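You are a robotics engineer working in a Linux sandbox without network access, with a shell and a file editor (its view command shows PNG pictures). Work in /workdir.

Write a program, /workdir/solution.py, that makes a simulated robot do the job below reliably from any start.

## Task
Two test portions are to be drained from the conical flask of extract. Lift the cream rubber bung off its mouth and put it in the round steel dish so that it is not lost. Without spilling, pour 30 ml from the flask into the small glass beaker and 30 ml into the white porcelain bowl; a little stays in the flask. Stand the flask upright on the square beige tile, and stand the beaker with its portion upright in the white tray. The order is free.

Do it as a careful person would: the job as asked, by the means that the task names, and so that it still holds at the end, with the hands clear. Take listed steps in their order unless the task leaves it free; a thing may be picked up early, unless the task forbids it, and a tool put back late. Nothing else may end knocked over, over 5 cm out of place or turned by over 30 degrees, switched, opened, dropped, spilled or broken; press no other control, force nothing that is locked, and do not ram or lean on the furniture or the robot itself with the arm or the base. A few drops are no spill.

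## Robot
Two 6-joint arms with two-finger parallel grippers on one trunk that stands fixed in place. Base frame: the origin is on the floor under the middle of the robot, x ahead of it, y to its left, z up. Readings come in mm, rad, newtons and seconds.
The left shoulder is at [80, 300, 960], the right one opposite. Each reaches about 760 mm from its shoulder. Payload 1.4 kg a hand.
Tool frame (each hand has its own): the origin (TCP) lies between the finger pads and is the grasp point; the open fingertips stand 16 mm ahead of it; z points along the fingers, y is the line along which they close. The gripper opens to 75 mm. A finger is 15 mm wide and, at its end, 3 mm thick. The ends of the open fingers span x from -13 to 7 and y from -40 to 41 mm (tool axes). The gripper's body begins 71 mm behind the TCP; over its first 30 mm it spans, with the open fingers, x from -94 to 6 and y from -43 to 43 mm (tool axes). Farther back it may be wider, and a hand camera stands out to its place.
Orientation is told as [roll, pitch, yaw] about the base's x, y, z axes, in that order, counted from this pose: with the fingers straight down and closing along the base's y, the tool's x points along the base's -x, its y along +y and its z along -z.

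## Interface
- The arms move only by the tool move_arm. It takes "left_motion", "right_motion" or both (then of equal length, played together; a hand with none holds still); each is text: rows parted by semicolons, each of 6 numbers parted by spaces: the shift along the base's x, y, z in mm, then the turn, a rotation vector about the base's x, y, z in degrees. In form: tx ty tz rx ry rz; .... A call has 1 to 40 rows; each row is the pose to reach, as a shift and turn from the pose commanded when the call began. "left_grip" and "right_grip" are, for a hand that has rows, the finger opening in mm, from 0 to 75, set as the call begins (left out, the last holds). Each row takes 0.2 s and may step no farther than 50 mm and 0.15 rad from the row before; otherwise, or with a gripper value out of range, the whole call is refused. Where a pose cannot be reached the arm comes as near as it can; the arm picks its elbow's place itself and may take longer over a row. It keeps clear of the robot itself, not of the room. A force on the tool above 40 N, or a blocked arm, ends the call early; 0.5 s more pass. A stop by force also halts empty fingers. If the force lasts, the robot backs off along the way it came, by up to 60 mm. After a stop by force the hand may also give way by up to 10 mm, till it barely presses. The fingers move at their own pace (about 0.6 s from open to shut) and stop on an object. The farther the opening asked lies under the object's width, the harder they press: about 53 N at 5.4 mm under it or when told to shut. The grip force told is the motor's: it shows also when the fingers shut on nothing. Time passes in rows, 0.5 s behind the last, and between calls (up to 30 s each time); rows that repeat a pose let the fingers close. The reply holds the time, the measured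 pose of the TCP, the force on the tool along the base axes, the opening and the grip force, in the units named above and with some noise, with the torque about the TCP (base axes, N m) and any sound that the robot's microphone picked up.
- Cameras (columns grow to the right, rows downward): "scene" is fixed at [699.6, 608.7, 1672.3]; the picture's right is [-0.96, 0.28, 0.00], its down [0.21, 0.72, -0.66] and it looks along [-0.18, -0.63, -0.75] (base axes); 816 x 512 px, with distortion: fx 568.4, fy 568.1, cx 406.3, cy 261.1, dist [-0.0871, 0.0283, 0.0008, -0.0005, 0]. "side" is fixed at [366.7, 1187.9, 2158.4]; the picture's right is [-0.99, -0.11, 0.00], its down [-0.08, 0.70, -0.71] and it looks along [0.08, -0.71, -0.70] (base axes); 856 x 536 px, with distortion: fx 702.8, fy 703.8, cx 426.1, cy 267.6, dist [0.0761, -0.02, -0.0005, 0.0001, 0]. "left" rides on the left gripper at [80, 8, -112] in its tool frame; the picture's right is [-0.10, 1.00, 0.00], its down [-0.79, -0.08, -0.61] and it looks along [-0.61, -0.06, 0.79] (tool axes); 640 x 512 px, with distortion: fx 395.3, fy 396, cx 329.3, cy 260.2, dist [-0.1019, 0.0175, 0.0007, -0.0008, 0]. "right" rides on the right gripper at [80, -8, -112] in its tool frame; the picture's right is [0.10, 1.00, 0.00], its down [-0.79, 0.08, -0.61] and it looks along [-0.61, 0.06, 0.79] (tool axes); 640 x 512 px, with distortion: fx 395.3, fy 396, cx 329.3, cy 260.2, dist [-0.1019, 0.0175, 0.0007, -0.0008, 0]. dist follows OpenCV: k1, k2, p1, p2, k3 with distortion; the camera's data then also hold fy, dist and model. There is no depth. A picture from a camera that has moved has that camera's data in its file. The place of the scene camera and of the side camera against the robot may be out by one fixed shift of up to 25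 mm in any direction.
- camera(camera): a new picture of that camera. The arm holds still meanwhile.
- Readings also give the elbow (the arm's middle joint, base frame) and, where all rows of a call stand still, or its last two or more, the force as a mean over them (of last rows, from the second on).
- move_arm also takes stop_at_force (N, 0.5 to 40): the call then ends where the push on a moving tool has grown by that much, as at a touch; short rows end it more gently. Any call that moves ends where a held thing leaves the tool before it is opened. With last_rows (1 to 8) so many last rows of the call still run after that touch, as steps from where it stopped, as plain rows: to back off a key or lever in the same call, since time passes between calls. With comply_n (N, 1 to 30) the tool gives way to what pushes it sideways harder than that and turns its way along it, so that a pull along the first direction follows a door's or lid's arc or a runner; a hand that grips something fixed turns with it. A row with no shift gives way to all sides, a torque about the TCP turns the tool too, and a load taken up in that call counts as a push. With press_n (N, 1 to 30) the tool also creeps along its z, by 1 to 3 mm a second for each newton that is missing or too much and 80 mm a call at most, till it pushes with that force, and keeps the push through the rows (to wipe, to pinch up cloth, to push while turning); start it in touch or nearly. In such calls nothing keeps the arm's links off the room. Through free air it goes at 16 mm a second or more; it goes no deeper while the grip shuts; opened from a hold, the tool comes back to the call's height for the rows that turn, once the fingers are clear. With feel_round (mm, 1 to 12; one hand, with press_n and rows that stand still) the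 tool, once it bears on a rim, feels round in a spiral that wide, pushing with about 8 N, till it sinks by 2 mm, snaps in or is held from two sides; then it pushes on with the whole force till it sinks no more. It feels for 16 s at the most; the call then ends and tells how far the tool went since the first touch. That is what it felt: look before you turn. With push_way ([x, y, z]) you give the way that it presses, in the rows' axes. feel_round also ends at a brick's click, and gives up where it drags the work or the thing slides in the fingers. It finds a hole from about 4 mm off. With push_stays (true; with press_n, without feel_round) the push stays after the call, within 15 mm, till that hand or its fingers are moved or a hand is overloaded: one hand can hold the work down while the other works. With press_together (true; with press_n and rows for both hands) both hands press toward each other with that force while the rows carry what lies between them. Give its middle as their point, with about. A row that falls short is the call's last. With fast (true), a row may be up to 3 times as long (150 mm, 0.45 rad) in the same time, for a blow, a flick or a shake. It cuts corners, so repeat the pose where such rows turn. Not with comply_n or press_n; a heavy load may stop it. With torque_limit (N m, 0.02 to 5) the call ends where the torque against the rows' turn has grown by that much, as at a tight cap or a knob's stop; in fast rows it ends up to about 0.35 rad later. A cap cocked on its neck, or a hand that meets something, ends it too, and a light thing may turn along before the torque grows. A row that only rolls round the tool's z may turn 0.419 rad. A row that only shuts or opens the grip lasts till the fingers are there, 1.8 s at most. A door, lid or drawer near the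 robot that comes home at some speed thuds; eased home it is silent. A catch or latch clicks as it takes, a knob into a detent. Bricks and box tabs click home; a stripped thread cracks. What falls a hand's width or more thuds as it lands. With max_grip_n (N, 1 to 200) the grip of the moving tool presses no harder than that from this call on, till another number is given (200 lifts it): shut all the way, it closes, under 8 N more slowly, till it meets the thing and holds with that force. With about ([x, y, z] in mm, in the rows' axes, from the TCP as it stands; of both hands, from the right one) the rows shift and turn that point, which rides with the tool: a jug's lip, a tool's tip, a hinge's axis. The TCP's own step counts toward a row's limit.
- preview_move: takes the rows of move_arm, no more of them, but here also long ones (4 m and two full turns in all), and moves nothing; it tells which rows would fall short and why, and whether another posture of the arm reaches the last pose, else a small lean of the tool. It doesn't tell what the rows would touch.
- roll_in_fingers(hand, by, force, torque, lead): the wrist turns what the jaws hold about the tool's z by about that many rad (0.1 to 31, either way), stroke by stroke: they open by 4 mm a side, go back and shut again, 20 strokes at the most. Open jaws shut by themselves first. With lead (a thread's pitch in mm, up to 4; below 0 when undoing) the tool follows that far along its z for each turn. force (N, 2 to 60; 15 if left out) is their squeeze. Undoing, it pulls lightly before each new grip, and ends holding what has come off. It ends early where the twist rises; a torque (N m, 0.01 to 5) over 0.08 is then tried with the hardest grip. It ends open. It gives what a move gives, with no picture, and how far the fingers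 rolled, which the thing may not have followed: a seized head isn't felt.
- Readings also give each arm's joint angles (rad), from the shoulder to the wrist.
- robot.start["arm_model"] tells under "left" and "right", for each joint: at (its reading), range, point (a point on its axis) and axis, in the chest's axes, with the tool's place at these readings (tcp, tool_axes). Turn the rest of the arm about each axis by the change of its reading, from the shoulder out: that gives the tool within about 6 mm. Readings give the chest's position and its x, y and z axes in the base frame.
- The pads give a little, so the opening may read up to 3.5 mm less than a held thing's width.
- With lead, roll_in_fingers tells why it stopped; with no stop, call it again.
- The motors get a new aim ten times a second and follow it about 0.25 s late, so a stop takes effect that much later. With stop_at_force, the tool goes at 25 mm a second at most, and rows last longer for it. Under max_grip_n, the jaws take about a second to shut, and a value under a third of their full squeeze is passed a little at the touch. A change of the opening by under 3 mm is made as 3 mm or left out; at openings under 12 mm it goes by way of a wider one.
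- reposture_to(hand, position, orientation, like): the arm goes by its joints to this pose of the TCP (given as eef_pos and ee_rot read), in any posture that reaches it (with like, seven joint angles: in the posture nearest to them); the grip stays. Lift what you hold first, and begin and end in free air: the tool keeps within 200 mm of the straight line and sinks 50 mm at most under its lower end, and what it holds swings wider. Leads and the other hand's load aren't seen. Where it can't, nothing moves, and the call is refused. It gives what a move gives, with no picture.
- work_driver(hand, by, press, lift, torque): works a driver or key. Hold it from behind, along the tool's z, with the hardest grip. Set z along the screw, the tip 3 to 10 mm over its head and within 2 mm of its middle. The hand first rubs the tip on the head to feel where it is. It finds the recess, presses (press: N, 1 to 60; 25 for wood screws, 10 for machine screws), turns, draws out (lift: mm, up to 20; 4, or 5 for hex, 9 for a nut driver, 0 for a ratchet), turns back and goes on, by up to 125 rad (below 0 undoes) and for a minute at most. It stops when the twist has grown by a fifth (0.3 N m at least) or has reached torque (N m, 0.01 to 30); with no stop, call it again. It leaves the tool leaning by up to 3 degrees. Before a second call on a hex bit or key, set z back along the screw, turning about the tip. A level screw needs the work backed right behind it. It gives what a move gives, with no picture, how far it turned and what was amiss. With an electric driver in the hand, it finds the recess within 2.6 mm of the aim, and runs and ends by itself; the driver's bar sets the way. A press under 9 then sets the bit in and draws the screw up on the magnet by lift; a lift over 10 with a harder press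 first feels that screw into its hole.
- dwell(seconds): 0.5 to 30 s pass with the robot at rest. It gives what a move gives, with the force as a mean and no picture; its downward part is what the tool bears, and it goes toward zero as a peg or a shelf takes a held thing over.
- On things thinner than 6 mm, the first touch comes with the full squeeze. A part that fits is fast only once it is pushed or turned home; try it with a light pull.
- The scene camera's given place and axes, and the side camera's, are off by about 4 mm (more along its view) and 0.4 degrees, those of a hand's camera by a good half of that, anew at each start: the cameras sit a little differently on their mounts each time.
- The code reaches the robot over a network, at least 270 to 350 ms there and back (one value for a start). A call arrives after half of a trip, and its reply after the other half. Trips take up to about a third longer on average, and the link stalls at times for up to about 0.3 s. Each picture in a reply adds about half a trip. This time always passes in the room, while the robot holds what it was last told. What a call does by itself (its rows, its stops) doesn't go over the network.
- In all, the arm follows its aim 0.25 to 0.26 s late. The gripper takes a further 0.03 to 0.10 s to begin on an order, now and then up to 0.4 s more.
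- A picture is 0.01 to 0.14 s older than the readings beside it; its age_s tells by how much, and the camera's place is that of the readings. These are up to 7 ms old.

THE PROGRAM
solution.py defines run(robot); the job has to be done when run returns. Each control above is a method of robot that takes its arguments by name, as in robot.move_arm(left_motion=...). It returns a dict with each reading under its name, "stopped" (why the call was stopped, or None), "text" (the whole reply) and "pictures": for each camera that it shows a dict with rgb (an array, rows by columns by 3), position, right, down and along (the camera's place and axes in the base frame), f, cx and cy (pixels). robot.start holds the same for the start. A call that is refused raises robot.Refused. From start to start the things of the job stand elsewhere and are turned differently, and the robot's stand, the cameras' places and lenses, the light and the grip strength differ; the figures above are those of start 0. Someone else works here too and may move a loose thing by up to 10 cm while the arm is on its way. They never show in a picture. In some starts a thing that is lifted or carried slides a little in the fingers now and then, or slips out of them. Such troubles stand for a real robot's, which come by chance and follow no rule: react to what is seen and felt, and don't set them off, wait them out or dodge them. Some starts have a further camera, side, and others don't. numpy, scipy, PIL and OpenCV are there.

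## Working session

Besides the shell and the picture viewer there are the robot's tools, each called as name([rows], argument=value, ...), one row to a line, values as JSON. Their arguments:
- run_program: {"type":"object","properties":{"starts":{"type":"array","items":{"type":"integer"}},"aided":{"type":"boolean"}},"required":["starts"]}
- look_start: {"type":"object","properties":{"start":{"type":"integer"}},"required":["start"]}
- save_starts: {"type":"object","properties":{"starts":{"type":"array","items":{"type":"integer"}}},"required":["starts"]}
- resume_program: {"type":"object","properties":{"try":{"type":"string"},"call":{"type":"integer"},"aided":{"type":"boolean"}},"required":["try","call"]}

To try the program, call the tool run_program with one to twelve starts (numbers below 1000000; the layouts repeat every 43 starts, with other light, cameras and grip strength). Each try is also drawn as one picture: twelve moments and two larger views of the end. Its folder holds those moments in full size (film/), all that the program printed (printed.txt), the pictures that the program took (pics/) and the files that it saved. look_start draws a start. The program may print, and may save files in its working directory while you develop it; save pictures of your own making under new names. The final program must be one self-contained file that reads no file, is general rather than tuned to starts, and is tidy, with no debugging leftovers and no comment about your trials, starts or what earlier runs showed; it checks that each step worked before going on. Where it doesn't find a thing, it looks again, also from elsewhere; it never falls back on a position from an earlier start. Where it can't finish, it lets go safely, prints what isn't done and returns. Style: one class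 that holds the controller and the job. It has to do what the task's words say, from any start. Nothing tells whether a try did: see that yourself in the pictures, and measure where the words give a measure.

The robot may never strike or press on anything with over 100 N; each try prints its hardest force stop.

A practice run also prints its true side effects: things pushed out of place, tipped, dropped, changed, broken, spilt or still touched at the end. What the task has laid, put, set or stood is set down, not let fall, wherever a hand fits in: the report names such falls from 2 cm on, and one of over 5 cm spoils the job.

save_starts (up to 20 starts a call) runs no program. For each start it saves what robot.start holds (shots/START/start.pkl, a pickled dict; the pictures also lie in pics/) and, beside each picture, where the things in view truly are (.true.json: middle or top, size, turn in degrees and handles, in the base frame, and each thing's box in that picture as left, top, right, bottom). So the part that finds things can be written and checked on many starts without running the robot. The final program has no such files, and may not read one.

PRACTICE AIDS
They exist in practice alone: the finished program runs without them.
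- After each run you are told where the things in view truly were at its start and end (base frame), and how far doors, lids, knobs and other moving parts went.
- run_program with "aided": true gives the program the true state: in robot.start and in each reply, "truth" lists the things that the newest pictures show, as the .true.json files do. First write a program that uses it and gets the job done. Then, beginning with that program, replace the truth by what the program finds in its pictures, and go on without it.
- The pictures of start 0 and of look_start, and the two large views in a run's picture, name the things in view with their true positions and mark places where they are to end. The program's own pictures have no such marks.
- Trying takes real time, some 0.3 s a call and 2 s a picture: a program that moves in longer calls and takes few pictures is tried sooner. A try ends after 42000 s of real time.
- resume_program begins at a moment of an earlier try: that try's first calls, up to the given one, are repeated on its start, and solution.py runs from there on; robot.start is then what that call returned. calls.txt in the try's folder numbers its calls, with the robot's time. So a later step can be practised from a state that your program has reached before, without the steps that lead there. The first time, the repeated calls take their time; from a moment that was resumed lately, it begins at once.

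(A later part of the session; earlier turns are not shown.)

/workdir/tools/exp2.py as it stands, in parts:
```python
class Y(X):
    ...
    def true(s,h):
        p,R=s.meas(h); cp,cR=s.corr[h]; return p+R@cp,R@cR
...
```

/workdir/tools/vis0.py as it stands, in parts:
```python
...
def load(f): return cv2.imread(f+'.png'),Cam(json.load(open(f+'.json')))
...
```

```bash
cd /workdir; cut -c1-230 runs/019_start68/log.txt | head -120
```

```text
   0    0.0 #0 p0  layout 25
   4    3.5 #1 p0   travel left -> True [332, 284, 1024] dip 52 w 75.1 err [-1.7, 0.5, -1.5] 0.6
   8    7.3 #2 p0   travel right -> True [330, -285, 1024] dip 52 w 75.1 err [-0.2, -0.3, -0.9] 0.3
  25    7.3 #6 p4  survey -> None 
  54    7.3 #10 p8    look lr  try[15,-3,0] tie[2,-4,0] bol[3,-3,-1] flk[4,-4,0] ber[3,-4,0] dih[1,-3,0] | try 0.66 tie 0.81 bol 0.96 flk 0.82 ber 0.71 dih 0.62
  74   31.4 #11 p8       travel left -> True [603, 136, 939] dip 57 w 75.1 err [1.3, -0.3, 0.4] 0.3
  81   31.4 #14 p11       look l  try[18,-3,0] tie[4,-4,0] bol[5,-3,0] flk[7,-4,1] ber[6,-4,1] dih[4,-3,0] | try 0.69 tie 0.77 bol 0.90 flk 0.74 ber 0.72 dih 0.55
  86   36.7 #15 p11       travel left -> True [648, 118, 892] dip 35 w 75.1 err [0.4, 0.9, -1.3] 0.3
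  92   36.7 #18 p14       look l  try[18,-2,0] tie[4,-4,0] bol[5,-2,0] flk[7,-3,1] ber[6,-4,1] dih[4,-3,0] | try 0.64 tie 0.69 bol 0.87 flk 0.82 ber 0.65 dih 0.57
  97   42.0 #19 p14       straight left -> True [682, 118, 852] dip 35 w 75.1 err [0.9, 0.6, 1.9] 0.2
 103   42.0 #22 p17       look l  try[18,-2,0] tie[5,-4,0] bol[5,-2,0] flk[7,-3,1] ber[6,-3,1] dih[4,-3,0] | try 0.62 tie 0.66 bol 0.87 flk 0.84 ber 0.57 dih 0.57
 107   46.5 #23 p17       straight left -> True [700, 118, 845] dip 35 w 75.1 err [-0.9, 0.4, -2.4] 0.3
 115   46.5 #26 p20       look l  try[19,-2,0] tie[5,-3,0] bol[5,-2,0] flk[7,-3,1] ber[6,-3,1] dih[4,-3,0] | try 0.59 tie 0.66 bol 0.88 flk 0.85 ber 0.52 dih 0.55
 124   53.8 #29 p20       settle left -> 4.9 [698, 120, 838] dip 36 w 75.1 err [1.4, -1.4, 4.5] 0.7
 124   53.8 #29 p20      reach_for left beaker -> True [698, 120, 838] dip 36 w 75.1
 131   57.1 #30 p20      grip left -> 52.1 [699, 119, 840] dip 35 w 52.1
 144   62.5 #32 p20      straight left -> True [693, 119, 881] dip 35 w 52.1 err [-0.6, 0.6, 3.3] 0.2
 152   62.5 #35 p23      look l  try[19,-2,0] tie[5,-4,0] bol[6,-3,0] flk[7,-3,1] ber[6,-3,1] tilt 0.4/0 dih[4,-3,1] | try 0.62 tie 0.66 bol 0.87 flk 0.66 ber 0.54 dih 0.56 slip 0.1
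 152   62.5 #35 p23     pick left beaker -> True [693, 122, 881] dip 35 w 52.1
 161   68.2 #36 p23      travel left -> True [700, 61, 887] dip 34 w 52.1 err [-0.5, 0.7, -4.5] 0.6
 172   68.2 #40 p27       look lr  try[18,-1,0] tie[5,-3,0] bol[5,-2,0] flk[6,-2,1] ber[7,-2,0] tilt 0.4/0 dih[4,-3,0] | try 0.61 tie 0.79 bol 0.94 flk 0.84 ber 0.58 dih 0.61 slip 0.1
 181   74.3 #41 p27       straight left -> True [706, 61, 848] dip 35 w 52.1 err [-0.4, -1.2, -0.8] 0.4
 188   74.3 #44 p30       look l  try[19,-1,0] tie[5,-3,0] bol[5,-2,0] flk[6,-2,1] ber[5,-1,1] tilt 0.2/0 dih[4,-3,0] | try 0.62 tie 0.70 bol 0.89 flk 0.85 ber 0.43 dih 0.57 slip 0.1
 193   78.1 #45 p30       settle left -> 1.4 [705, 59, 842] dip 35 w 52.1 err [0.7, 0.7, 1.0] 0.2
 200   81.0 #46 p30       straight left -> True [708, 59, 837] dip 34 w 52.1 err [-2.1, 0.8, -2.8] 0.9
 205   82.7 #47 p30       grip left -> 75.1 [707, 59, 834] dip 34 w 75.1
 211   86.4 #48 p30       straight left -> True [658, 78, 874] dip 35 w 75.1 err [1.1, -1.4, 7.0] 0.9
 211   86.4 #48 p30      lower left -> True [658, 78, 874] dip 35 w 75.1
 211   86.4 #48 p30     stand left -> True [658, 78, 874] dip 35 w 75.1
 211   86.4 #48 p30     travel left -> False [658, 78, 874] dip 35 w 75.1 err [-40.5, 5.8, 66.2] 21.8
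 217   89.3 #49 p30     travel left -> True [562, 105, 950] dip 49 w 75.1 err [-0.1, -0.7, 0.9] 0.1
 223   89.3 #52 p33     look l  try[19,-1,0] tie[5,-3,0] bol[5,-1,0] flk[7,-1,1] ber[5,-2,1] dih[4,-2,0] | try 0.72 tie 0.77 bol 0.93 flk 0.84 ber 0.74 dih 0.66
 223   89.3 #52 p33    carry left beaker -> None [563, 106, 952] dip 49 w 75.1
 231   95.7 #53 p33    travel left -> True [329, 285, 1025] dip 52 w 75.1 err [1.2, -0.2, -1.3] 0.3
 231   95.7 #53 p33   shift_thing beaker -> True 
 246   95.7 #57 p37    look lr  try[19,-1,0] tie[5,-2,0] bol[5,-1,0] flk[7,-1,1] ber[5,-2,1] dih[4,-2,0] | try 0.67 tie 0.80 bol 0.96 flk 0.82 ber 0.74 dih 0.62
 260   95.7 #57 p37       travel left -> False [331, 284, 1027] dip 51 w 75.1 err [389.0, -164.3, -60.6] 8.0
 260   95.7 #57 p37       travel left -> False [331, 284, 1027] dip 51 w 75.1 err [331.5, -149.3, -49.8] 5.9
 260   95.7 #57 p37       travel left -> False [331, 284, 1027] dip 51 w 75.1 err [378.5, -161.6, -9.2] 16.7
 289  118.3 #58 p37       travel left -> True [602, 151, 1010] dip 49 w 75.1 err [1.4, -0.9, 1.8] 0.3
 296  118.3 #61 p40       look l  try[19,-1,0] tie[5,-2,0] bol[6,-1,0] flk[7,-1,1] ber[6,-1,1] dih[4,-2,0] | try 0.64 tie 0.78 bol 0.85 flk 0.87 ber 0.76 dih 0.55
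 297  118.3 #61 p40      reach_for left flask -> False [601, 153, 1008] dip 50 w 75.1
 297  118.3 #61 p40     pick left flask -> False [601, 153, 1008] dip 50 w 75.1
 297  118.3 #61 p40     travel left -> False [601, 153, 1008] dip 50 w 75.1 err [118.3, -32.8, -42.0] 7.4
 297  118.3 #61 p40     travel left -> False [601, 153, 1008] dip 50 w 75.1 err [60.8, -17.8, -31.2] 0.6
 297  118.3 #61 p40     travel left -> False [601, 153, 1008] dip 50 w 75.1 err [107.9, -30.1, 9.5] 17.4
 304  123.5 #62 p40     travel left -> True [605, 149, 1012] dip 49 w 75.1 err [-1.1, 1.2, -0.3] 0.4
 310  123.5 #65 p43     look l  try[19,-1,0] tie[5,-2,0] bol[6,-1,0] flk[7,-1,1] ber[5,-1,1] dih[4,-2,0] | try 0.63 tie 0.78 bol 0.87 flk 0.88 ber 0.76 dih 0.55
 310  123.5 #65 p43    carry left flask -> None [605, 149, 1012] dip 49 w 75.1
 318  129.8 #66 p43    travel left -> True [329, 286, 1024] dip 52 w 75.1 err [1.4, -0.8, 0.0] 0.1
 318  129.8 #66 p43   shift_thing flask -> True 
 335  129.8 #70 p47    look lr  try[19,-1,1] tie[5,-2,0] bol[6,-1,0] flk[7,-1,1] ber[6,-1,1] dih[4,-2,1] | try 0.67 tie 0.80 bol 0.96 flk 0.82 ber 0.75 dih 0.62
 351  129.8 #70 p47       travel left -> False [330, 285, 1025] dip 52 w 75.1 err [389.6, -165.7, -58.9] 7.5
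 351  129.8 #70 p47       travel left -> False [330, 285, 1025] dip 52 w 75.1 err [332.1, -150.7, -48.1] 6.1
 351  129.8 #70 p47       travel left -> False [330, 285, 1025] dip 52 w 75.1 err [379.1, -162.9, -7.4] 16.1
 378  152.5 #71 p47       travel left -> True [602, 150, 1012] dip 49 w 75.1 err [1.4, -0.0, 0.4] 0.5
 385  152.5 #74 p50       look l  try[19,-1,1] tie[5,-2,1] bol[6,-1,0] flk[7,-1,1] ber[6,-1,1] dih[4,-2,1] | try 0.65 tie 0.78 bol 0.87 flk 0.87 ber 0.76 dih 0.55
 386  152.5 #74 p50      reach_for left flask -> False [601, 151, 1010] dip 50 w 75.1
 386  152.5 #74 p50     pick left flask -> False [601, 151, 1010] dip 50 w 75.1
 386  152.5 #74 p50     travel left -> False [601, 151, 1010] dip 50 w 75.1 err [118.7, -31.2, -44.0] 7.4
 386  152.5 #74 p50     travel left -> False [601, 151, 1010] dip 50 w 75.1 err [61.2, -16.2, -33.2] 0.7
 386  152.5 #74 p50     travel left -> False [601, 151, 1010] dip 50 w 75.1 err [108.2, -28.5, 7.4] 17.4
 392  157.6 #75 p50     travel left -> True [606, 150, 1014] dip 49 w 75.1 err [-2.3, 0.5, -1.6] 0.6
 399  157.6 #78 p53     look l  try[19,-1,1] tie[5,-2,0] bol[6,-1,0] flk[7,-1,1] ber[5,-1,1] dih[4,-2,1] | try 0.64 tie 0.78 bol 0.87 flk 0.88 ber 0.77 dih 0.55
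 399  157.6 #78 p53    carry left flask -> None [606, 150, 1014] dip 49 w 75.1
 407  163.9 #79 p53    travel left -> True [330, 284, 1026] dip 51 w 75.1 err [0.2, 0.5, -1.9] 0.6
 407  163.9 #79 p53   shift_thing flask -> True 
 423  163.9 #83 p57    look lr  try[19,-1,1] tie[5,-2,1] bol[6,-1,0] flk[7,-1,1] ber[6,-1,1] dih[4,-1,1] | try 0.67 tie 0.80 bol 0.96 flk 0.82 ber 0.75 dih 0.62
 456  163.9 #83 p57       travel left -> False [331, 284, 1027] dip 51 w 75.1 err [389.1, -164.0, -60.5] 8.0
 456  163.9 #83 p57       travel left -> False [331, 284, 1027] dip 51 w 75.1 err [331.6, -149.0, -49.6] 5.9
 456  163.9 #83 p57       travel left -> False [331, 284, 1027] dip 51 w 75.1 err [378.7, -161.2, -9.0] 16.8
 511  203.2 #84 p57       travel left -> True [603, 150, 1012] dip 49 w 75.1 err [0.7, -0.1, 0.4] 0.3
 519  203.2 #87 p60       look l  try[19,-1,1] tie[5,-2,1] bol[6,-1,0] flk[7,-1,1] ber[6,-1,1] dih[4,-1,1] | try 0.64 tie 0.78 bol 0.88 flk 0.88 ber 0.75 dih 0.55
 528  209.5 #88 p60       travel left -> True [743, 121, 925] dip -0 w 75.1 err [0.7, 1.2, -0.9] 0.3
 536  209.5 #91 p63       look l  try[19,-1,1] tie[5,-2,1] bol[6,-1,0] flk[7,-1,1] ber[6,-1,1] dih[5,-2,1] | try 0.61 tie 0.67 bol 0.87 flk 0.86 ber 0.57 dih 0.52
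 543  214.9 #92 p63       straight left -> True [784, 110, 915] dip -0 w 75.1 err [0.0, 1.4, -2.8] 0.3
 552  214.9 #95 p66       look l  try[20,-1,1] tie[6,-2,1] bol[7,-1,0] flk[8,-1,1] ber[7,-1,2] dih[6,-2,1] | try 0.66 tie 0.66 bol 0.87 flk 0.82 ber 0.59 dih 0.55
 558  219.4 #96 p66       straight left -> True [805, 110, 913] dip -0 w 75.1 err [-0.9, -3.6, -0.6] 0.4
 566  219.4 #99 p69       look l  try[19,-1,0] tie[5,-2,0] bol[6,-1,0] flk[7,-1,1] ber[6,-1,1] dih[5,-2,0] | try 0.65 tie 0.62 bol 0.87 flk 0.68 ber 0.61 dih 0.58
 576  226.6 #102 p69       settle left -> 2.4 [803, 106, 914] dip -0 w 75.1 err [0.3, 0.3, -2.4] 0.2
 576  226.6 #102 p69      reach_for left flask -> True [803, 106, 914] dip -0 w 75.1
 583  229.1 #103 p69      grip left -> 38.1 [804, 106, 915] dip -0 w 38.1
 598  234.0 #105 p69      straight left -> True [794, 108, 941] dip 1 w 38.1 err [1.5, -0.1, 13.4] 1.7
 609  234.0 #108 p72      look l  try[20,-1,1] tie[6,-2,1] bol[7,-1,0] flk[8,-2,0] tilt 2.8/2 ber[7,-2,1] dih[5,-2,1] | try 0.62 tie 0.62 bol 0.87 flk 0.78 ber 0.69 dih 0.50 slip 0.2
 609  234.0 #108 p72     pick left flask -> True [793, 111, 946] dip 1 w 38.1
 656  239.9 #109 p72     TROUBLE the flask slipped out of the fingers
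 706  242.2 #110 p72     grip left -> 74.5 [730, 116, 1057] dip -3 w 74.5
 719  245.7 #111 p72     straight left -> True [671, 135, 1060] dip -3 w 74.5 err [0.5, -0.3, 5.2] 0.5
 719  245.7 #111 p72      travel left -> False [671, 135, 1060] dip -3 w 74.5 err [-18.4, -4.6, -94.0] 59.6
 733  249.8 #112 p72      travel left -> True [595, 146, 977] dip 49 w 74.5 err [0.3, 0.5, 0.6] 0.1
 746  249.8 #115 p75      look l  try[20,-1,1] tie[6,-2,1] bol[7,-1,0] flk[17,-6,1] ber[7,-1,1] dih[5,-2,1] | try 0.68 tie 0.77 bol 0.87 flk 0.10 ber 0.70 dih 0.56
 747  249.8 #115 p75      travel left -> False [602, 152, 983] dip 48 w 74.5 err [40.6, -15.8, -16.3] 9.5
 757  254.4 #116 p75      travel left -> True [585, 151, 975] dip 49 w 74.5 err [0.4, 0.7, 2.0] 0.3
 769  254.4 #119 p78      look l  try[20,-1,1] tie[6,-2,1] bol[7,-1,0] flk[8,-1,1] ber[7,-1,1] dih[5,-2,1] | try 0.70 tie 0.78 bol 0.90 flk 0.38 ber 0.70 dih 0.61
 769  254.4 #119 p78     locate left flask -> True [585, 151, 975] dip 49 w 74.5
 769  254.4 #119 p78    carry left flask -> None [585, 151, 975] dip 49 w 74.5
 787  260.9 #120 p78    travel left -> True [329, 284, 1026] dip 52 w 74.5 err [0.6, 0.9, -2.3] 0.5
 787  260.9 #120 p78   shift_thing flask -> True 
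 787  260.9 #120 p78  arrange -> None 
 788  260.9 #120 p78     travel right -> False [331, -280, 1023] dip 52 w 75.1 err [318.9, 354.1, -43.9] 14.7
 788  260.9 #120 p78     travel right -> False [331, -280, 1023] dip 52 w 75.1 err [268.3, 322.6, -33.5] 14.2
 788  260.9 #120 p78     travel right -> False [331, -280, 1023] dip 52 w 75.1 err [310.1, 348.6, 8.0] 20.4
 807  266.7 #121 p78     travel right -> True [551, 10, 1021] dip 50 w 75.1 err [-3.1, -0.1, 3.5] 0.9
 817  266.7 #124 p81     look r  try[19,-1,1] tie[6,-2,0] bol[7,-1,0] flk[8,-1,1] ber[7,-2,1] dih[6,-2,1] | try 0.67 tie 0.70 bol 0.93 flk 0.28 ber 0.67 dih 0.70
 818  266.7 #124 p81    reach_for right bung -> False [556, 6, 1017] dip 50 w 75.1
 818  266.7 #124 p81   pick right bung -> False [556, 6, 1017] dip 50 w 75.1
 818  266.7 #124 p81  carry right bung -> None [556, 6, 1017] dip 50 w 75.1
 846  276.0 #125 p81   travel right -> True [330, -285, 1025] dip 52 w 75.1 err [-0.2, -0.3, -1.2] 0.3
 866  276.0 #129 p85    look lr  try[20,-1,0] tie[6,-2,0] bol[7,-1,0] flk[8,-1,1] ber[7,-2,1] dih[6,-2,0] | try 0.65 tie 0.81 bol 0.96 flk 0.35 ber 0.69 dih 0.62
 875  276.0 #129 p85       travel left -> False [331, 283, 1027] dip 51 w 74.5 err [312.3, -147.5, -60.8] 7.6
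 923  293.2 #130 p85       travel left -> True [584, 151, 976] dip 49 w 74.5 err [1.0, -0.2, 0.9] 0.3
 935  293.2 #133 p88       look l  try[20,-1,0] tie[6,-3,0] bol[7,-1,0] flk[8,-1,1] ber[7,-2,1] dih[6,-2,0] | try 0.70 tie 0.78 bol 0.90 flk 0.40 ber 0.71 dih 0.61
 949  299.1 #134 p88       travel left -> True [667, 136, 935] dip 11 w 74.5 err [1.8, 0.4, 2.1] 0.5
 960  299.1 #137 p91       look l  try[20,-1,0] tie[6,-3,0] bol[7,-1,0] flk[8,-1,0] ber[7,-2,1] dih[6,-2,0] | try 0.62 tie 0.70 bol 0.87 flk 0.37 ber 0.52 dih 0.53
 973  304.8 #138 p91       straight left -> True [708, 126, 916] dip 11 w 74.5 err [0.6, -0.1, 1.3] 0.2
 983  304.8 #141 p94       look l  try[20,-1,0] tie[6,-3,0] bol[7,-2,0] flk[8,-1,0] ber[7,-2,1] dih[6,-3,0] | try 0.57 tie 0.68 bol 0.87 flk 0.39 ber 0.60 dih 0.54
 994  309.6 #142 p94       straight left -> True [728, 120, 914] dip 11 w 74.5 err [-0.3, 0.7, -0.8] 0.2
1006  309.6 #145 p97       look l  try[20,-1,0] tie[6,-3,0] bol[7,-2,0] flk[8,-1,0] ber[8,-2,1] dih[6,-3,0] | try 0.59 tie 0.69 bol 0.87 flk 0.51 ber 0.59 dih 0.54
1014  313.8 #146 p97       settle left -> 1.2 [728, 121, 913] dip 11 w 74.5 err [-0.7, -0.6, -0.5] 0.5
1014  313.8 #146 p97      reach_for left flask -> True [728, 121, 913] dip 11 w 74.5
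```

```bash
cd /workdir; cut -c1-200 runs/019_start111/log.txt | grep -vE 'travel.*False' | head -90; python3 - <<'E'
import pickle
for n,rng in (('68',range(101,110)),):
    R=pickle.load(open(f'runs/019_start{n}/rec.pkl','rb'))
    for i in rng:
        c=R['calls'][i]
        if c[0]!='camera': print(i,c[0],c[2].get('stopped'),c[2]['text'][:330].replace('\n',' | '), [ (k,v) for k,v in c[2].items() if 'sound' in k or 'finger' in k])
E
```

```text
   0    0.0 #0 p0  layout 25
   4    3.5 #1 p0   travel left -> True [331, 285, 1025] dip 51 w 75.1 err [-0.9, 0.3, -2.0] 0.8
   8    7.2 #2 p0   travel right -> True [330, -285, 1024] dip 52 w 75.1 err [-0.0, -0.1, -1.0] 0.4
  29    7.2 #6 p4  survey -> None 
  53    7.2 #10 p8    look lr  try[1,-3,0] tie[2,0,-1] bol[2,-2,-1] flk[2,-1,-1] ber[2,-2,-1] dih[1,-2,0] | try 0.71 tie 0.94 bol 0.96 flk 0.83 ber 0.81 dih 0.68
  86   30.8 #11 p8       travel left -> True [602, 140, 940] dip 57 w 75.1 err [1.0, -0.9, -0.6] 0.4
  92   30.8 #14 p11       look l  try[4,-3,0] tie[5,-1,0] bol[5,-2,-1] flk[5,-1,0] ber[5,-2,0] dih[4,-2,0] | try 0.72 tie 0.95 bol 0.91 flk 0.74 ber 0.84 dih 0.73
  97   35.7 #15 p11       travel left -> True [646, 120, 890] dip 35 w 75.1 err [0.5, 0.1, -0.6] 0.3
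 102   35.7 #18 p14       look l  try[5,-2,0] tie[5,-1,0] bol[5,-1,-1] flk[6,-1,0] ber[5,-2,0] dih[4,-2,0] | try 0.72 tie 0.91 bol 0.87 flk 0.83 ber 0.77 dih 0.72
 107   40.8 #19 p14       straight left -> True [681, 121, 853] dip 35 w 75.1 err [1.0, -0.7, 0.4] 0.2
 114   40.8 #22 p17       look l  try[5,-2,0] tie[5,-1,0] bol[5,-1,-1] flk[6,0,0] ber[5,-2,0] dih[4,-2,0] | try 0.74 tie 0.90 bol 0.87 flk 0.84 ber 0.55 dih 0.73
 118   45.0 #23 p17       straight left -> True [698, 119, 843] dip 35 w 75.1 err [-0.5, 1.0, -1.6] 0.3
 125   45.0 #26 p20       look l  try[5,-2,0] tie[6,-1,0] bol[5,-1,-1] flk[6,0,0] ber[5,-2,0] dih[4,-2,0] | try 0.71 tie 0.90 bol 0.88 flk 0.83 ber 0.48 dih 0.73
 127   48.5 #27 p20       settle left -> 1.0 [699, 120, 842] dip 35 w 75.1 err [-0.5, 0.3, 0.2] 0.4
 127   48.5 #27 p20      reach_for left beaker -> True [699, 120, 842] dip 35 w 75.1
 134   51.7 #28 p20      grip left -> 52.4 [699, 122, 842] dip 35 w 52.4
 147   56.7 #30 p20      straight left -> True [693, 121, 882] dip 36 w 52.4 err [0.2, 0.3, 4.8] 0.3
 155   56.7 #33 p23      look l  try[5,-2,0] tie[6,-1,0] bol[5,-1,-1] flk[6,0,0] ber[5,-2,0] tilt 0.3/0 dih[4,-2,0] | try 0.71 tie 0.91 bol 0.87 flk 0.68 ber 0.54 dih 0.73 slip 0.0
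 155   56.7 #33 p23     pick left beaker -> True [693, 123, 881] dip 36 w 52.4
 165   62.0 #34 p23      travel left -> True [700, 62, 890] dip 35 w 52.4 err [-0.0, -0.3, -4.0] 0.1
 175   62.0 #38 p27       look lr  try[6,-2,0] tie[7,0,0] bol[7,-1,-1] flk[7,0,0] ber[6,-1,0] tilt 0.1/0 dih[5,-2,0] | try 0.71 tie 0.93 bol 0.94 flk 0.83 ber 0.68 dih 0.70 slip 0.1
 184   67.7 #39 p27       straight left -> True [705, 60, 849] dip 36 w 52.4 err [0.9, 0.2, 1.2] 0.4
 192   67.7 #42 p30       look l  try[6,-2,0] tie[7,-1,0] bol[7,-1,-1] flk[7,0,0] ber[7,-1,-1] tilt 0.4/0 dih[5,-2,0] | try 0.77 tie 0.89 bol 0.90 flk 0.79 ber 0.61 dih 0.73 slip 0.1
 204   74.4 #45 p30       settle left -> 0.6 [706, 60, 845] dip 35 w 52.4 err [-0.1, 0.0, 0.6] 0.1
 212   77.2 #46 p30       straight left -> True [707, 58, 840] dip 35 w 52.4 err [-0.9, 2.1, -2.6] 0.8
 215   78.8 #47 p30       grip left -> 75.1 [705, 58, 839] dip 35 w 75.1
 221   82.4 #48 p30       straight left -> True [657, 78, 881] dip 36 w 75.1 err [0.9, -2.0, 5.4] 0.4
 221   82.4 #48 p30      lower left -> True [657, 78, 881] dip 36 w 75.1
 221   82.4 #48 p30     stand left -> True [657, 78, 881] dip 36 w 75.1
 226   85.3 #49 p30     travel left -> True [559, 107, 948] dip 49 w 75.1 err [1.1, -1.4, 3.1] 0.4
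 232   85.3 #52 p33     look l  try[6,-3,0] tie[6,-2,0] bol[6,-2,-1] flk[7,-2,0] ber[6,-3,0] dih[6,-3,0] | try 0.76 tie 0.94 bol 0.94 flk 0.81 ber 0.82 dih 0.75
 232   85.3 #52 p33    carry left beaker -> None [561, 109, 950] dip 49 w 75.1
 239   91.3 #53 p33    travel left -> True [329, 283, 1024] dip 52 w 75.1 err [1.2, 1.7, -1.3] 0.3
 239   91.3 #53 p33   shift_thing beaker -> True 
 257   91.3 #57 p37    look lr  try[6,-3,0] tie[6,-2,0] bol[6,-2,-1] flk[7,-2,0] ber[6,-3,0] dih[5,-3,0] | try 0.73 tie 0.94 bol 0.96 flk 0.81 ber 0.80 dih 0.68
 297  113.0 #58 p37       travel left -> True [602, 151, 1010] dip 49 w 75.1 err [0.9, -0.3, 1.6] 0.2
 304  113.0 #61 p40       look l  try[6,-3,0] tie[6,-2,0] bol[6,-2,-1] flk[7,-1,0] ber[7,-2,0] dih[6,-3,0] | try 0.78 tie 0.95 bol 0.92 flk 0.85 ber 0.85 dih 0.75
 315  119.3 #62 p40       travel left -> True [743, 122, 920] dip 3 w 75.1 err [0.6, -1.0, -0.5] 0.5
 322  119.3 #65 p43       look l  try[6,-3,0] tie[6,-2,0] bol[6,-2,-1] flk[7,-1,0] ber[7,-2,0] dih[6,-3,0] | try 0.62 tie 0.93 bol 0.87 flk 0.83 ber 0.62 dih 0.66
 328  124.1 #66 p43       straight left -> True [783, 109, 906] dip 3 w 75.1 err [0.9, 1.3, -1.1] 0.3
 336  124.1 #69 p46       look l  try[6,-3,0] tie[6,-2,0] bol[7,-2,-1] flk[7,-1,0] ber[7,-2,0] dih[6,-3,0] | try 0.68 tie 0.93 bol 0.87 flk 0.80 ber 0.69 dih 0.65
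 341  128.3 #70 p46       straight left -> True [804, 112, 905] dip 3 w 75.1 err [-1.2, -6.7, -0.7] 0.5
 347  128.3 #73 p49       look l  try[6,-3,0] tie[6,-2,-1] bol[6,-2,-1] flk[7,-1,-1] ber[7,-2,0] dih[5,-3,0] | try 0.72 tie 0.89 bol 0.87 flk 0.72 ber 0.71 dih 0.63
 357  134.9 #76 p49       settle left -> 11.1 [806, 106, 915] dip 2 w 75.1 err [-1.7, -0.9, -10.9] 0.9
 364  138.3 #77 p49       straight left -> True [746, 123, 922] dip 3 w 75.1 err [-0.2, -1.3, 6.8] 0.9
 374  143.7 #78 p49        travel left -> True [329, 284, 1024] dip 51 w 75.1 err [1.1, 1.5, -1.8] 0.6
 383  143.7 #82 p53        look lr  try[5,-3,-1] tie[6,-1,-1] bol[6,-2,-1] flk[6,-1,-1] ber[6,-2,-1] dih[5,-2,0] | try 0.73 tie 0.95 bol 0.96 flk 0.82 ber 0.81 dih 0.68
 384  143.7 #82 p53       look_again flask -> None 
 393  151.2 #83 p53       travel left -> True [602, 152, 1012] dip 49 w 75.1 err [0.2, -0.8, 0.1] 0.2
 400  151.2 #86 p56       look l  try[5,-3,-1] tie[6,-1,-1] bol[6,-2,-1] flk[7,-1,-1] ber[6,-2,0] dih[5,-2,0] | try 0.77 tie 0.95 bol 0.92 flk 0.85 ber 0.85 dih 0.75
 401  151.2 #86 p56      reach_for left flask -> False [602, 155, 1010] dip 49 w 75.1
 401  151.2 #86 p56     pick left flask -> False [602, 155, 1010] dip 49 w 75.1
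 407  156.0 #87 p56     travel left -> True [605, 151, 1009] dip 49 w 75.1 err [-2.5, 0.6, 3.1] 0.2
 413  156.0 #90 p59     look l  try[5,-3,-1] tie[6,-2,-1] bol[6,-2,-1] flk[7,-1,-1] ber[6,-2,0] dih[5,-2,0] | try 0.76 tie 0.95 bol 0.92 flk 0.85 ber 0.84 dih 0.74
 413  156.0 #90 p59    carry left flask -> None [605, 151, 1008] dip 49 w 75.1
 421  162.0 #91 p59    travel left -> True [331, 284, 1025] dip 52 w 75.1 err [-1.3, 0.8, -2.4] 0.6
 421  162.0 #91 p59   shift_thing flask -> True 
 438  162.0 #95 p63    look lr  try[5,-3,0] tie[6,-1,-1] bol[6,-2,-1] flk[6,-1,-1] ber[6,-2,0] dih[5,-2,0] | try 0.73 tie 0.94 bol 0.96 flk 0.82 ber 0.81 dih 0.68
 449  173.0 #96 p63       travel left -> True [560, 109, 950] dip 49 w 75.1 err [0.5, -1.9, 0.3] 0.3
 456  173.0 #99 p66       look l  try[5,-3,0] tie[6,-1,-1] bol[6,-2,-1] flk[6,-1,-1] ber[6,-2,0] dih[5,-2,0] | try 0.76 tie 0.94 bol 0.94 flk 0.81 ber 0.82 dih 0.75
 462  177.8 #100 p66       travel left -> True [659, 77, 891] dip 35 w 75.1 err [-0.4, 0.4, -1.6] 0.4
 469  177.8 #103 p69       look l  try[5,-3,0] tie[6,-1,-1] bol[6,-1,-1] flk[6,-1,-1] ber[6,-2,0] dih[5,-2,0] | try 0.71 tie 0.91 bol 0.89 flk 0.85 ber 0.65 dih 0.73
 476  182.8 #104 p69       straight left -> True [691, 66, 855] dip 35 w 75.1 err [-0.5, -0.5, -2.2] 0.4
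 484  182.8 #107 p72       look l  try[5,-2,-1] tie[6,-1,-1] bol[6,-1,-1] flk[6,-1,-1] ber[6,-2,0] dih[4,-2,0] | try 0.75 tie 0.89 bol 0.88 flk 0.84 ber 0.54 dih 0.73
 488  187.1 #108 p72       straight left -> True [706, 61, 842] dip 35 w 75.1 err [0.1, -0.5, -0.5] 0.4
 495  187.1 #111 p75       look l  try[5,-3,0] tie[6,-1,-1] bol[6,-1,-1] flk[6,-1,-1] ber[6,-2,0] dih[4,-2,0] | try 0.77 tie 0.88 bol 0.90 flk 0.80 ber 0.47 dih 0.73
 499  190.6 #112 p75       settle left -> 1.4 [705, 59, 842] dip 35 w 75.1 err [0.6, 1.2, -0.6] 0.3
 499  190.6 #112 p75      reach_for left beaker -> True [705, 59, 842] dip 35 w 75.1
 506  193.8 #113 p75      grip left -> 52.4 [705, 59, 842] dip 35 w 52.4
 517  198.8 #115 p75      straight left -> True [697, 60, 880] dip 36 w 52.4 err [1.9, 0.4, 6.8] 0.9
 525  198.8 #118 p78      look l  try[5,-3,0] tie[6,-1,0] bol[6,-1,-1] flk[6,-1,-1] ber[7,-2,0] tilt 1.0/1 dih[4,-2,0] | try 0.74 tie 0.92 bol 0.90 flk 0.85 ber 0.59 dih 0.73 slip 0.1
 525  198.8 #118 p78     pick left beaker -> True [696, 61, 879] dip 36 w 52.4
 533  203.9 #119 p78      travel left -> True [674, 40, 886] dip 35 w 52.4 err [-0.6, 0.5, 2.3] 0.1
 543  203.9 #123 p82       look lr  try[6,-3,0] tie[6,-1,0] bol[6,-2,-1] flk[7,-1,-1] ber[7,-2,-1] tilt 0.3/0 dih[5,-2,0] | try 0.71 tie 0.91 bol 0.93 flk 0.84 ber 0.67 dih 0.70 slip 0.2
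 553  209.4 #124 p82       straight left -> True [678, 37, 857] dip 35 w 52.4 err [0.2, -1.0, -5.7] 0.2
 560  209.4 #127 p85       look l  try[6,-3,0] tie[6,-1,0] bol[7,-2,-1] flk[7,-1,-1] ber[7,-1,0] tilt 0.3/0 dih[5,-2,0] | try 0.75 tie 0.88 bol 0.91 flk 0.87 ber 0.65 dih 0.73 slip 0.2
 566  213.2 #128 p85       settle left -> 1.9 [679, 35, 849] dip 34 w 52.4 err [-0.5, 1.0, -1.6] 0.6
 574  216.4 #129 p85       straight left -> True [681, 36, 842] dip 34 w 52.4 err [-2.2, 0.1, -2.7] 0.7
 577  218.0 #130 p85       grip left -> 75.1 [680, 36, 840] dip 34 w 75.1
 584  221.6 #131 p85       straight left -> True [638, 68, 881] dip 35 w 75.1 err [1.2, -0.4, 6.1] 0.9
 584  221.6 #131 p85      lower left -> True [638, 68, 881] dip 35 w 75.1
 584  221.6 #131 p85     stand left -> True [638, 68, 881] dip 35 w 75.1
 591  224.7 #132 p85     travel left -> True [595, 66, 939] dip 57 w 75.1 err [-0.6, -1.0, 0.7] 0.2
 599  224.7 #135 p88     look l  try[6,-2,0] tie[6,-1,-1] bol[6,-1,-1] flk[7,-1,-1] ber[6,-2,0] dih[5,-2,0] | try 0.74 tie 0.94 bol 0.93 flk 0.87 ber 0.88 dih 0.75
 599  224.7 #135 p88    carry left beaker -> None [594, 58, 936] dip 57 w 75.1
 608  231.4 #136 p88    travel left -> True [330, 285, 1022] dip 52 w 75.1 err [0.1, 0.2, 0.3] 0.3
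 608  231.4 #136 p88   shift_thing beaker -> True 
 626  231.4 #140 p92    look lr  try[6,-3,0] tie[6,-1,-1] bol[6,-2,-1] flk[6,-1,-1] ber[6,-2,0] dih[5,-2,0] | try 0.73 tie 0.95 bol 0.96 flk 0.82 ber 0.87 dih 0.68
 686  260.6 #141 p92       travel left -> True [602, 152, 1011] dip 49 w 75.1 err [0.3, -0.4, 1.3] 0.5
 693  260.6 #144 p95       look l  try[6,-3,0] tie[6,-1,-1] bol[6,-1,-1] flk[7,-1,-1] ber[6,-2,0] dih[5,-2,0] | try 0.78 tie 0.95 bol 0.92 flk 0.86 ber 0.87 dih 0.75
101 move_arm None t: 226.6 | left_eef_pos: [808.9, 108.9, 923.7] | left_ee_rot: [0.56, -1.569, -0.773] | left_contact_force: [-4.7, 1.5, 0.5] | left_mean force: [-5.23, 1.37, 1.05] | left_moment: [-0.04, -0.01, 0.02] | left_grip_width: 75.1 | left_finger_force: 0.1 | left_joint angles: [0.26, 1.445, 0.0, 0.464, -0.337, 1.618, -0.002] | left_elbow: [332.1, 227.1, 9 [('left_finger_force', 0.1), ('right_finger_force', 0.1)]
102 move_arm None t: 229.1 | left_eef_pos: [809.4, 109.9, 925.4] | left_ee_rot: [1.975, -1.569, -2.183] | left_contact_force: [-4.0, 1.4, 0.7] | left_mean force: [-4.54, 1.37, 1.07] | left_moment: [-0.02, -0.03, 0.0] | left_grip_width: 38.1 | left_finger_force: 54.1 | left_joint angles: [0.26, 1.447, 0.0, 0.459, -0.335, 1.621, -0.002] | left_elbow: [333.0, 228.2,  [('left_finger_force', 54.1), ('right_finger_force', 0.0)]
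103 move_arm None t: 230.7 | left_eef_pos: [809.7, 108.5, 927.1] | left_ee_rot: [3.035, -1.559, 3.039] | left_contact_force: [11.2, -3.1, -4.7] | left_moment: [0.05, 0.23, 0.03] | left_grip_width: 38.1 | left_finger_force: 53.2 | left_joint angles: [0.262, 1.449, 0.0, 0.457, -0.347, 1.623, -0.002] | left_elbow: [332.2, 226.9, 992.0] | right_eef_pos: [330.4, -285.1 [('left_finger_force', 53.2), ('right_finger_force', 0.0)]
104 move_arm None t: 234.0 | left_eef_pos: [799.7, 111.4, 951.5] | left_ee_rot: [0.057, -1.543, -0.269] | left_contact_force: [7.0, -2.3, -3.3] | left_mean force: [5.61, -1.78, -3.79] | left_moment: [-0.04, 0.06, -0.01] | left_grip_width: 38.1 | left_finger_force: 53.7 | left_joint angles: [0.26, 1.297, 0.0, 0.63, -0.326, 1.62, 0.0] | left_elbow: [325.1, 229.1, 10 [('left_finger_force', 53.7), ('right_finger_force', 0.1)]
108 move_arm stopped in row 11 (left hand): the held thing left the tool; the commanded pose is now the measured one t: 239.9 | left_eef_pos: [736.5, 114.7, 1063.1] | left_ee_rot: [-3.117, -1.522, 2.843] | left_contact_force: [2.4, 0.0, 0.1] | left_moment: [-0.01, 0.13, 0.04] | left_grip_width: 0.0 | left_finger_force: 41.6 | left_joint angles: [0.265, 0.81, 0.0, 1.185, -0.475, 1.562, 0.002] | left_elbow: [264.1, 245.2, 1142.0] | right_eef_pos: [330.4, -285.2,  [('left_finger_force', 41.6), ('right_finger_force', 0.1)]
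109 move_arm None t: 242.2 | left_eef_pos: [737.2, 116.9, 1062.7] | left_ee_rot: [-3.107, -1.524, 2.838] | left_contact_force: [0.5, 0.2, 0.0] | left_mean force: [-0.22, -0.13, -0.26] | left_moment: [0.03, 0.02, 0.01] | left_grip_width: 74.5 | left_finger_force: 0.1 | left_joint angles: [0.262, 0.812, 0.0, 1.185, -0.473, 1.564, 0.002] | left_elbow: [264.1, 245.2,  [('left_finger_force', 0.1), ('right_finger_force', 0.0)]
```

```bash
cd /workdir; cut -c1-200 runs/019_start111/log.txt | grep -vE 'travel.*False' | sed -n 91,125p | sed 's/try\[.*flk/flk/'; python3 - <<'E'
import pickle
for n in ('111',):
    R=pickle.load(open(f'runs/019_start{n}/rec.pkl','rb'))
    for i,c in enumerate(R['calls']):
        if c[2].get('stopped'): print(i,c[0],c[2].get('stopped'),c[1])
R=pickle.load(open(f'runs/019_start68/rec.pkl','rb'))
print(R['calls'][108][1])
E
ls runs/019_start111; cat runs/019_start111/printed.txt
```

```text
 703  267.0 #145 p95       travel left -> True [742, 122, 923] dip 0 w 75.1 err [0.9, 0.0, -0.8] 0.3
 709  267.0 #148 p98       look l  flk 0.86 ber 0.75 dih 0.66
 716  271.8 #149 p98       straight left -> True [784, 111, 913] dip -0 w 75.1 err [-0.6, 0.4, -2.9] 0.3
 723  271.8 #152 p101       look l  flk 0.82 ber 0.81 dih 0.67
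 728  275.9 #153 p101       straight left -> True [804, 109, 911] dip 0 w 75.1 err [-0.9, -3.1, -0.8] 0.4
 735  275.9 #156 p104       look l  flk 0.75 ber 0.82 dih 0.65
 745  282.5 #159 p104       settle left -> 2.0 [802, 105, 910] dip 0 w 75.1 err [0.9, 1.7, 0.6] 0.3
 745  282.5 #159 p104      reach_for left flask -> True [802, 105, 910] dip 0 w 75.1
 751  285.0 #160 p104      grip left -> 38.3 [802, 105, 909] dip -1 w 38.3
 767  289.8 #162 p104      straight left -> True [794, 102, 940] dip 0 w 38.3 err [0.6, 4.5, 9.5] 0.9
 775  289.8 #165 p107      look l  flk 0.76 ber 0.82 dih 0.73 slip 0.4
 775  289.8 #165 p107     pick left flask -> True [791, 104, 939] dip -0 w 38.3
 823  294.2 #166 p107     TROUBLE the flask slipped out of the fingers
 854  296.0 #167 p107     grip left -> 74.5 [783, 104, 994] dip -6 w 74.5
 860  299.4 #168 p107     straight left -> True [723, 118, 993] dip -5 w 74.5 err [0.7, 0.8, 6.6] 0.8
 868  303.4 #169 p107      travel left -> True [596, 151, 1011] dip 49 w 74.5 err [-0.3, -0.2, 1.6] 0.1
 875  303.4 #172 p110      look l  flk -0.03 ber 0.87 dih 0.74
 883  309.0 #173 p110      travel left -> True [605, 342, 977] dip 49 w 74.5 err [2.0, -1.5, 1.7] 0.6
 891  309.0 #176 p113      look l  flk 0.19 ber 0.84 dih 0.68
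 899  314.1 #177 p113      travel left -> True [596, 164, 1012] dip 49 w 74.5 err [-1.2, -0.9, 0.8] 0.4
 906  314.1 #180 p116      look l  flk 0.34 ber 0.87 dih 0.75
 914  320.1 #181 p116      travel left -> True [330, 286, 1025] dip 52 w 74.5 err [-0.4, -1.5, -1.8] 0.4
 924  320.1 #185 p120      look lr  flk 0.26 ber 0.87 dih 0.68
 936  320.1 #189 p124      look lr  flk 0.09 ber 0.87 dih 0.67
 936  320.1 #189 p124     locate left flask -> False [332, 285, 1024] dip 51 w 74.5
 936  320.1 #189 p124  end
165 move_arm stopped in row 3 (left hand): the held thing left the tool; the commanded pose is now the measured one {'left_motion': '-1.743 0.497 2.218 0.009 0.030 0.000;-5.544 1.578 6.640 0.025 0.087 0.000;-11.258 3.203 13.632 0.043 0.155 0.000;-18.903 5.377 23.336 0.063 0.223 0.000;-26.554 7.553 33.322 0.078 0.275 0.000;-34.215 9.731 43.494 0.090 0.318 0.000;-41.884 11.911 53.797 0.100 0.353 0.000;-49.706 14.133 62.736 0.200 0.713 0.000;-57.595 16.374 71.245 0.331 1.183 0.000;-65.017 7.787 77.951 -0.181 0.771 0.555;-71.115 -4.396 78.782 -0.860 0.557 1.618;-77.565 -16.235 78.284 -1.206 0.601 2.705;-84.270 -27.946 77.762 -1.548 0.657 3.797;-91.228 -39.524 77.215 -1.885 0.725 4.892;-98.436 -50.962 76.643 -2.215 0.805 5.990;-105.891 -62.254 76.047 -2.537 0.896 7.093;-113.589 -73.395 75.427 -2.852 0.998 8.199;-121.511 -84.389 74.665 -3.151 1.118 9.310;-129.061 -95.610 73.447 -3.457 1.223 10.424;-136.121 -107.215 72.945 -3.867 1.204 11.537;-143.805 -118.481 65.764 -3.712 1.820 12.682;-152.858 -128.771 63.569 -3.702 2.210 13.824;-161.183 -138.509 61.318 -3.707 2.522 14.901;-151.703 -140.426 53.459 -4.276 1.942 14.859;-144.646 -145.425 42.822 -4.259 1.923 14.591;-137.695 -149.583 31.614 -4.152 2.017 14.597;-130.966 -153.561 18.669 -3.689 2.454 14.622;-123.997 -157.732 8.017 -3.694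 2.442 14.621;-117.056 -161.879 -2.624 -3.699 2.429 14.621;-111.878 -164.966 -10.604 -3.703 2.420 14.621;-108.480 -166.981 -15.927 -3.706 2.413 14.620;-106.882 -167.905 -18.630 -3.707 2.410 14.620;-106.882 -167.905 -18.630 -3.707 2.410 14.620;-106.882 -167.905 -18.630 -3.707 2.410 14.620'}
{'left_motion': '-2.052 0.542 -1.282 0.025 0.094 -0.000;-6.001 1.584 3.475 0.037 0.140 -0.000;-12.052 3.176 10.810 0.052 0.196 -0.000;-20.117 5.296 20.850 0.067 0.252 -0.001;-28.203 7.420 31.062 0.078 0.296 -0.002;-36.302 9.549 41.390 0.088 0.332 -0.003;-44.414 11.680 51.799 0.096 0.362 -0.003;-52.661 13.847 61.195 0.167 0.633 -0.004;-61.095 15.768 69.290 0.313 1.186 -0.083;-66.355 2.571 72.432 -0.098 0.381 -3.073;-71.169 -6.197 72.159 -0.316 0.370 -5.709;-76.114 -14.668 71.855 -0.285 0.306 -8.327;-81.057 -23.055 71.531 -0.237 0.240 -10.944;-86.184 -31.332 71.175 -0.189 0.180 -13.561;-91.474 -39.491 70.788 -0.141 0.125 -16.177;-96.782 -47.587 70.383 -0.098 0.074 -18.793;-102.260 -55.560 69.947 -0.055 0.029 -21.409;-107.884 -63.405 69.482 -0.012 -0.010 -24.024;-113.537 -71.194 69.004 0.023 -0.046 -26.639;-119.347 -78.845 68.499 0.057 -0.077 -29.254;-125.288 -86.361 67.968 0.090 -0.102 -31.868;-130.927 -93.934 65.220 0.116 0.074 -34.482;-136.408 -101.456 62.058 0.133 0.267 -37.096;-141.529 -109.002 59.130 0.142 0.387 -39.709;-146.318 -116.635 59.001 0.151 0.162 -42.321;-146.875 -122.428 54.638 0.154 0.133 -43.867;-138.003 -125.819 44.339 0.112 0.114 -43.430;-129.763 -129.571 33.738 0.086 0.174 -43.229;-122.323 -133.540 20.836 0.051 0.873 -43.229;-114.595 -137.608 10.431 0.047 0.878 -43.229;-106.888 -141.669 0.125 0.044 0.859 -43.229;-101.162 -144.697 -7.608 0.042 0.845 -43.229;-97.354 -146.710 -12.747 0.041 0.836 -43.229;-95.559 -147.682 -15.360 0.040 0.831 -43.229;-95.559 -147.682 -15.360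 0.040 0.831 -43.229;-95.559 -147.682 -15.360 0.040 0.831 -43.229'}
calls.txt
film
film.png
log.txt
pics
printed.txt
rec.pkl
solution.py
the flask slipped out of the fingers; taking it anew
given up: the flask is not to be seen standing anywhere
not done: the bung is not in its place on the dish; the flask is not in its place on the tile; the beaker is not in its place on the tray; the beaker holds 0 ml; the bowl holds 0 ml
```

```bash
cd /workdir; python3 - <<'E'
import json,numpy as np
for n in range(40):
    T={t['name']:t for t in json.load(open(f'shots/{n}/pics/000_scene.true.json'))['things']}
    f=T.get('conical flask'); b=T.get('small beaker')
    print(n,[round(x) for x in f['centre'][:2]] if f else None,[round(x) for x in b['centre'][:2]] if b else None,end=' | ')
E
```

```text
0 [720, -63] [580, 75] | 1 [695, -9] [518, 63] | 2 [698, 114] [486, 116] | 3 [682, -26] [634, 81] | 4 [667, -67] [520, 9] | 5 [721, 32] [658, 121] | 6 [713, -11] [605, 61] | 7 [679, 12] [567, 63] | 8 [694, -18] [531, 22] | 9 [697, 53] [500, 82] | 10 [718, -11] [490, 69] | 11 [725, 56] [493, 67] | 12 [753, 41] [612, 87] | 13 [773, 13] [558, 114] | 14 [691, 23] [558, 113] | 15 [691, 69] [540, 133] | 16 [775, 0] [680, 69] | 17 [667, -41] [482, 47] | 18 [677, 31] [555, 165] | 19 [608, 8] [486, 33] | 20 [715, -7] [601, 56] | 21 [699, -63] [550, -5] | 22 [663, 33] [491, 66] | 23 [758, 57] [625, 115] | 24 [709, 60] [595, 80] | 25 [805, 105] [693, 122] | 26 [766, -26] [649, 52] | 27 [645, -74] [506, 11] | 28 [736, 30] [548, 49] | 29 [713, -82] [525, 63] | 30 [761, -4] [552, 59] | 31 [733, 136] [482, 289] | 32 [713, 59] [581, 81] | 33 [748, 13] [511, 94] | 34 [706, 56] [514, 124] | 35 [751, 52] [646, 106] | 36 [660, 33] [511, 71] | 37 [652, -52] [509, -32] | 38 [731, 96] [589, 126] | 39 [695,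 24] [512, 82] | 
```

```bash
cd /workdir; ls -d runs/*_start25 runs/*_start68 runs/*_start111 2>/dev/null; grep -H -E 'TROUBLE' runs/*/log.txt | cut -c1-130
```

```text
runs/008_start25
runs/009_start25
runs/012_start25
runs/017_start68
runs/019_start111
runs/019_start68
runs/012_start31/log.txt: 398  137.0 #75 p45   TROUBLE the fingers missed the bung
runs/012_start31/log.txt: 570  172.9 #96 p57   TROUBLE the bung slipped out of the fingers
runs/012_start31/log.txt: 718  222.7 #124 p72   TROUBLE the fingers missed the bung
runs/015_start8/log.txt: 224  117.3 #72 p43   TROUBLE the flask slipped out of the fingers
runs/016_start45/log.txt: 122   59.6 #33 p19   TROUBLE the bung slipped out of the fingers
runs/016_start52/log.txt: 144   65.4 #35 p22   TROUBLE the bung slipped out of the fingers
runs/016_start62/log.txt: 133   62.9 #34 p22   TROUBLE the bung slipped out of the fingers
runs/016_start62/log.txt: 222  109.8 #60 p37   TROUBLE the fingers missed the bung
runs/016_start62/log.txt: 298  146.8 #83 p52   TROUBLE the fingers missed the bung
runs/016_start62/log.txt: 370  186.8 #108 p67   TROUBLE the fingers missed the bung
runs/016_start77/log.txt: 220   99.7 #57 p34   TROUBLE the bung slipped out of the fingers
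runs/016_start77/log.txt: 329  164.0 #95 p58   TROUBLE the fingers missed the bung
runs/017_start56/log.txt:1144  382.1 #213 p135   TROUBLE the flask slipped out of the fingers
runs/017_start64/log.txt: 137   62.6 #33 p19   TROUBLE the bung slipped out of the fingers
runs/017_start73/log.txt: 387  130.7 #76 p48   TROUBLE the bung slipped out of the fingers
runs/017_start73/log.txt: 597  208.1 #133 p86   TROUBLE the flask slid in the fingers
runs/017_start73/log.txt: 604  212.6 #134 p86   TROUBLE the flask slipped out of the fingers
runs/017_start74/log.txt:1026  307.1 #180 p113   TROUBLE the flask slid in the fingers
runs/017_start74/log.txt:2776  591.9 #347 p226   TROUBLE the flask slid in the fingers
runs/017_start88/log.txt: 117   53.5 #30 p19   TROUBLE the bung slipped out of the fingers
runs/017_start88/log.txt: 407  181.0 #109 p65   TROUBLE the flask slipped out of the fingers
runs/019_start111/log.txt: 823  294.2 #166 p107     TROUBLE the flask slipped out of the fingers
runs/019_start61/log.txt: 112   53.8 #31 p19   TROUBLE the bung slipped out of the fingers
runs/019_start64/log.txt: 136   65.6 #34 p19   TROUBLE the bung slipped out of the fingers
runs/019_start68/log.txt: 656  239.9 #109 p72     TROUBLE the flask slipped out of the fingers
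runs/019_start68/log.txt:1319  399.3 #190 p122   TROUBLE the fingers missed the bung
runs/019_start68/log.txt:1455  436.9 #212 p134   TROUBLE the fingers missed the bung
runs/019_start68/log.txt:1599  474.5 #234 p146   TROUBLE the fingers missed the bung
runs/019_start73/log.txt: 483  177.6 #103 p64   TROUBLE the bung slipped out of the fingers
runs/019_start74/log.txt: 286  128.8 #75 p48     TROUBLE the flask slid in the fingers
runs/019_start74/log.txt: 668  271.2 #161 p102   TROUBLE the flask slid in the fingers
```

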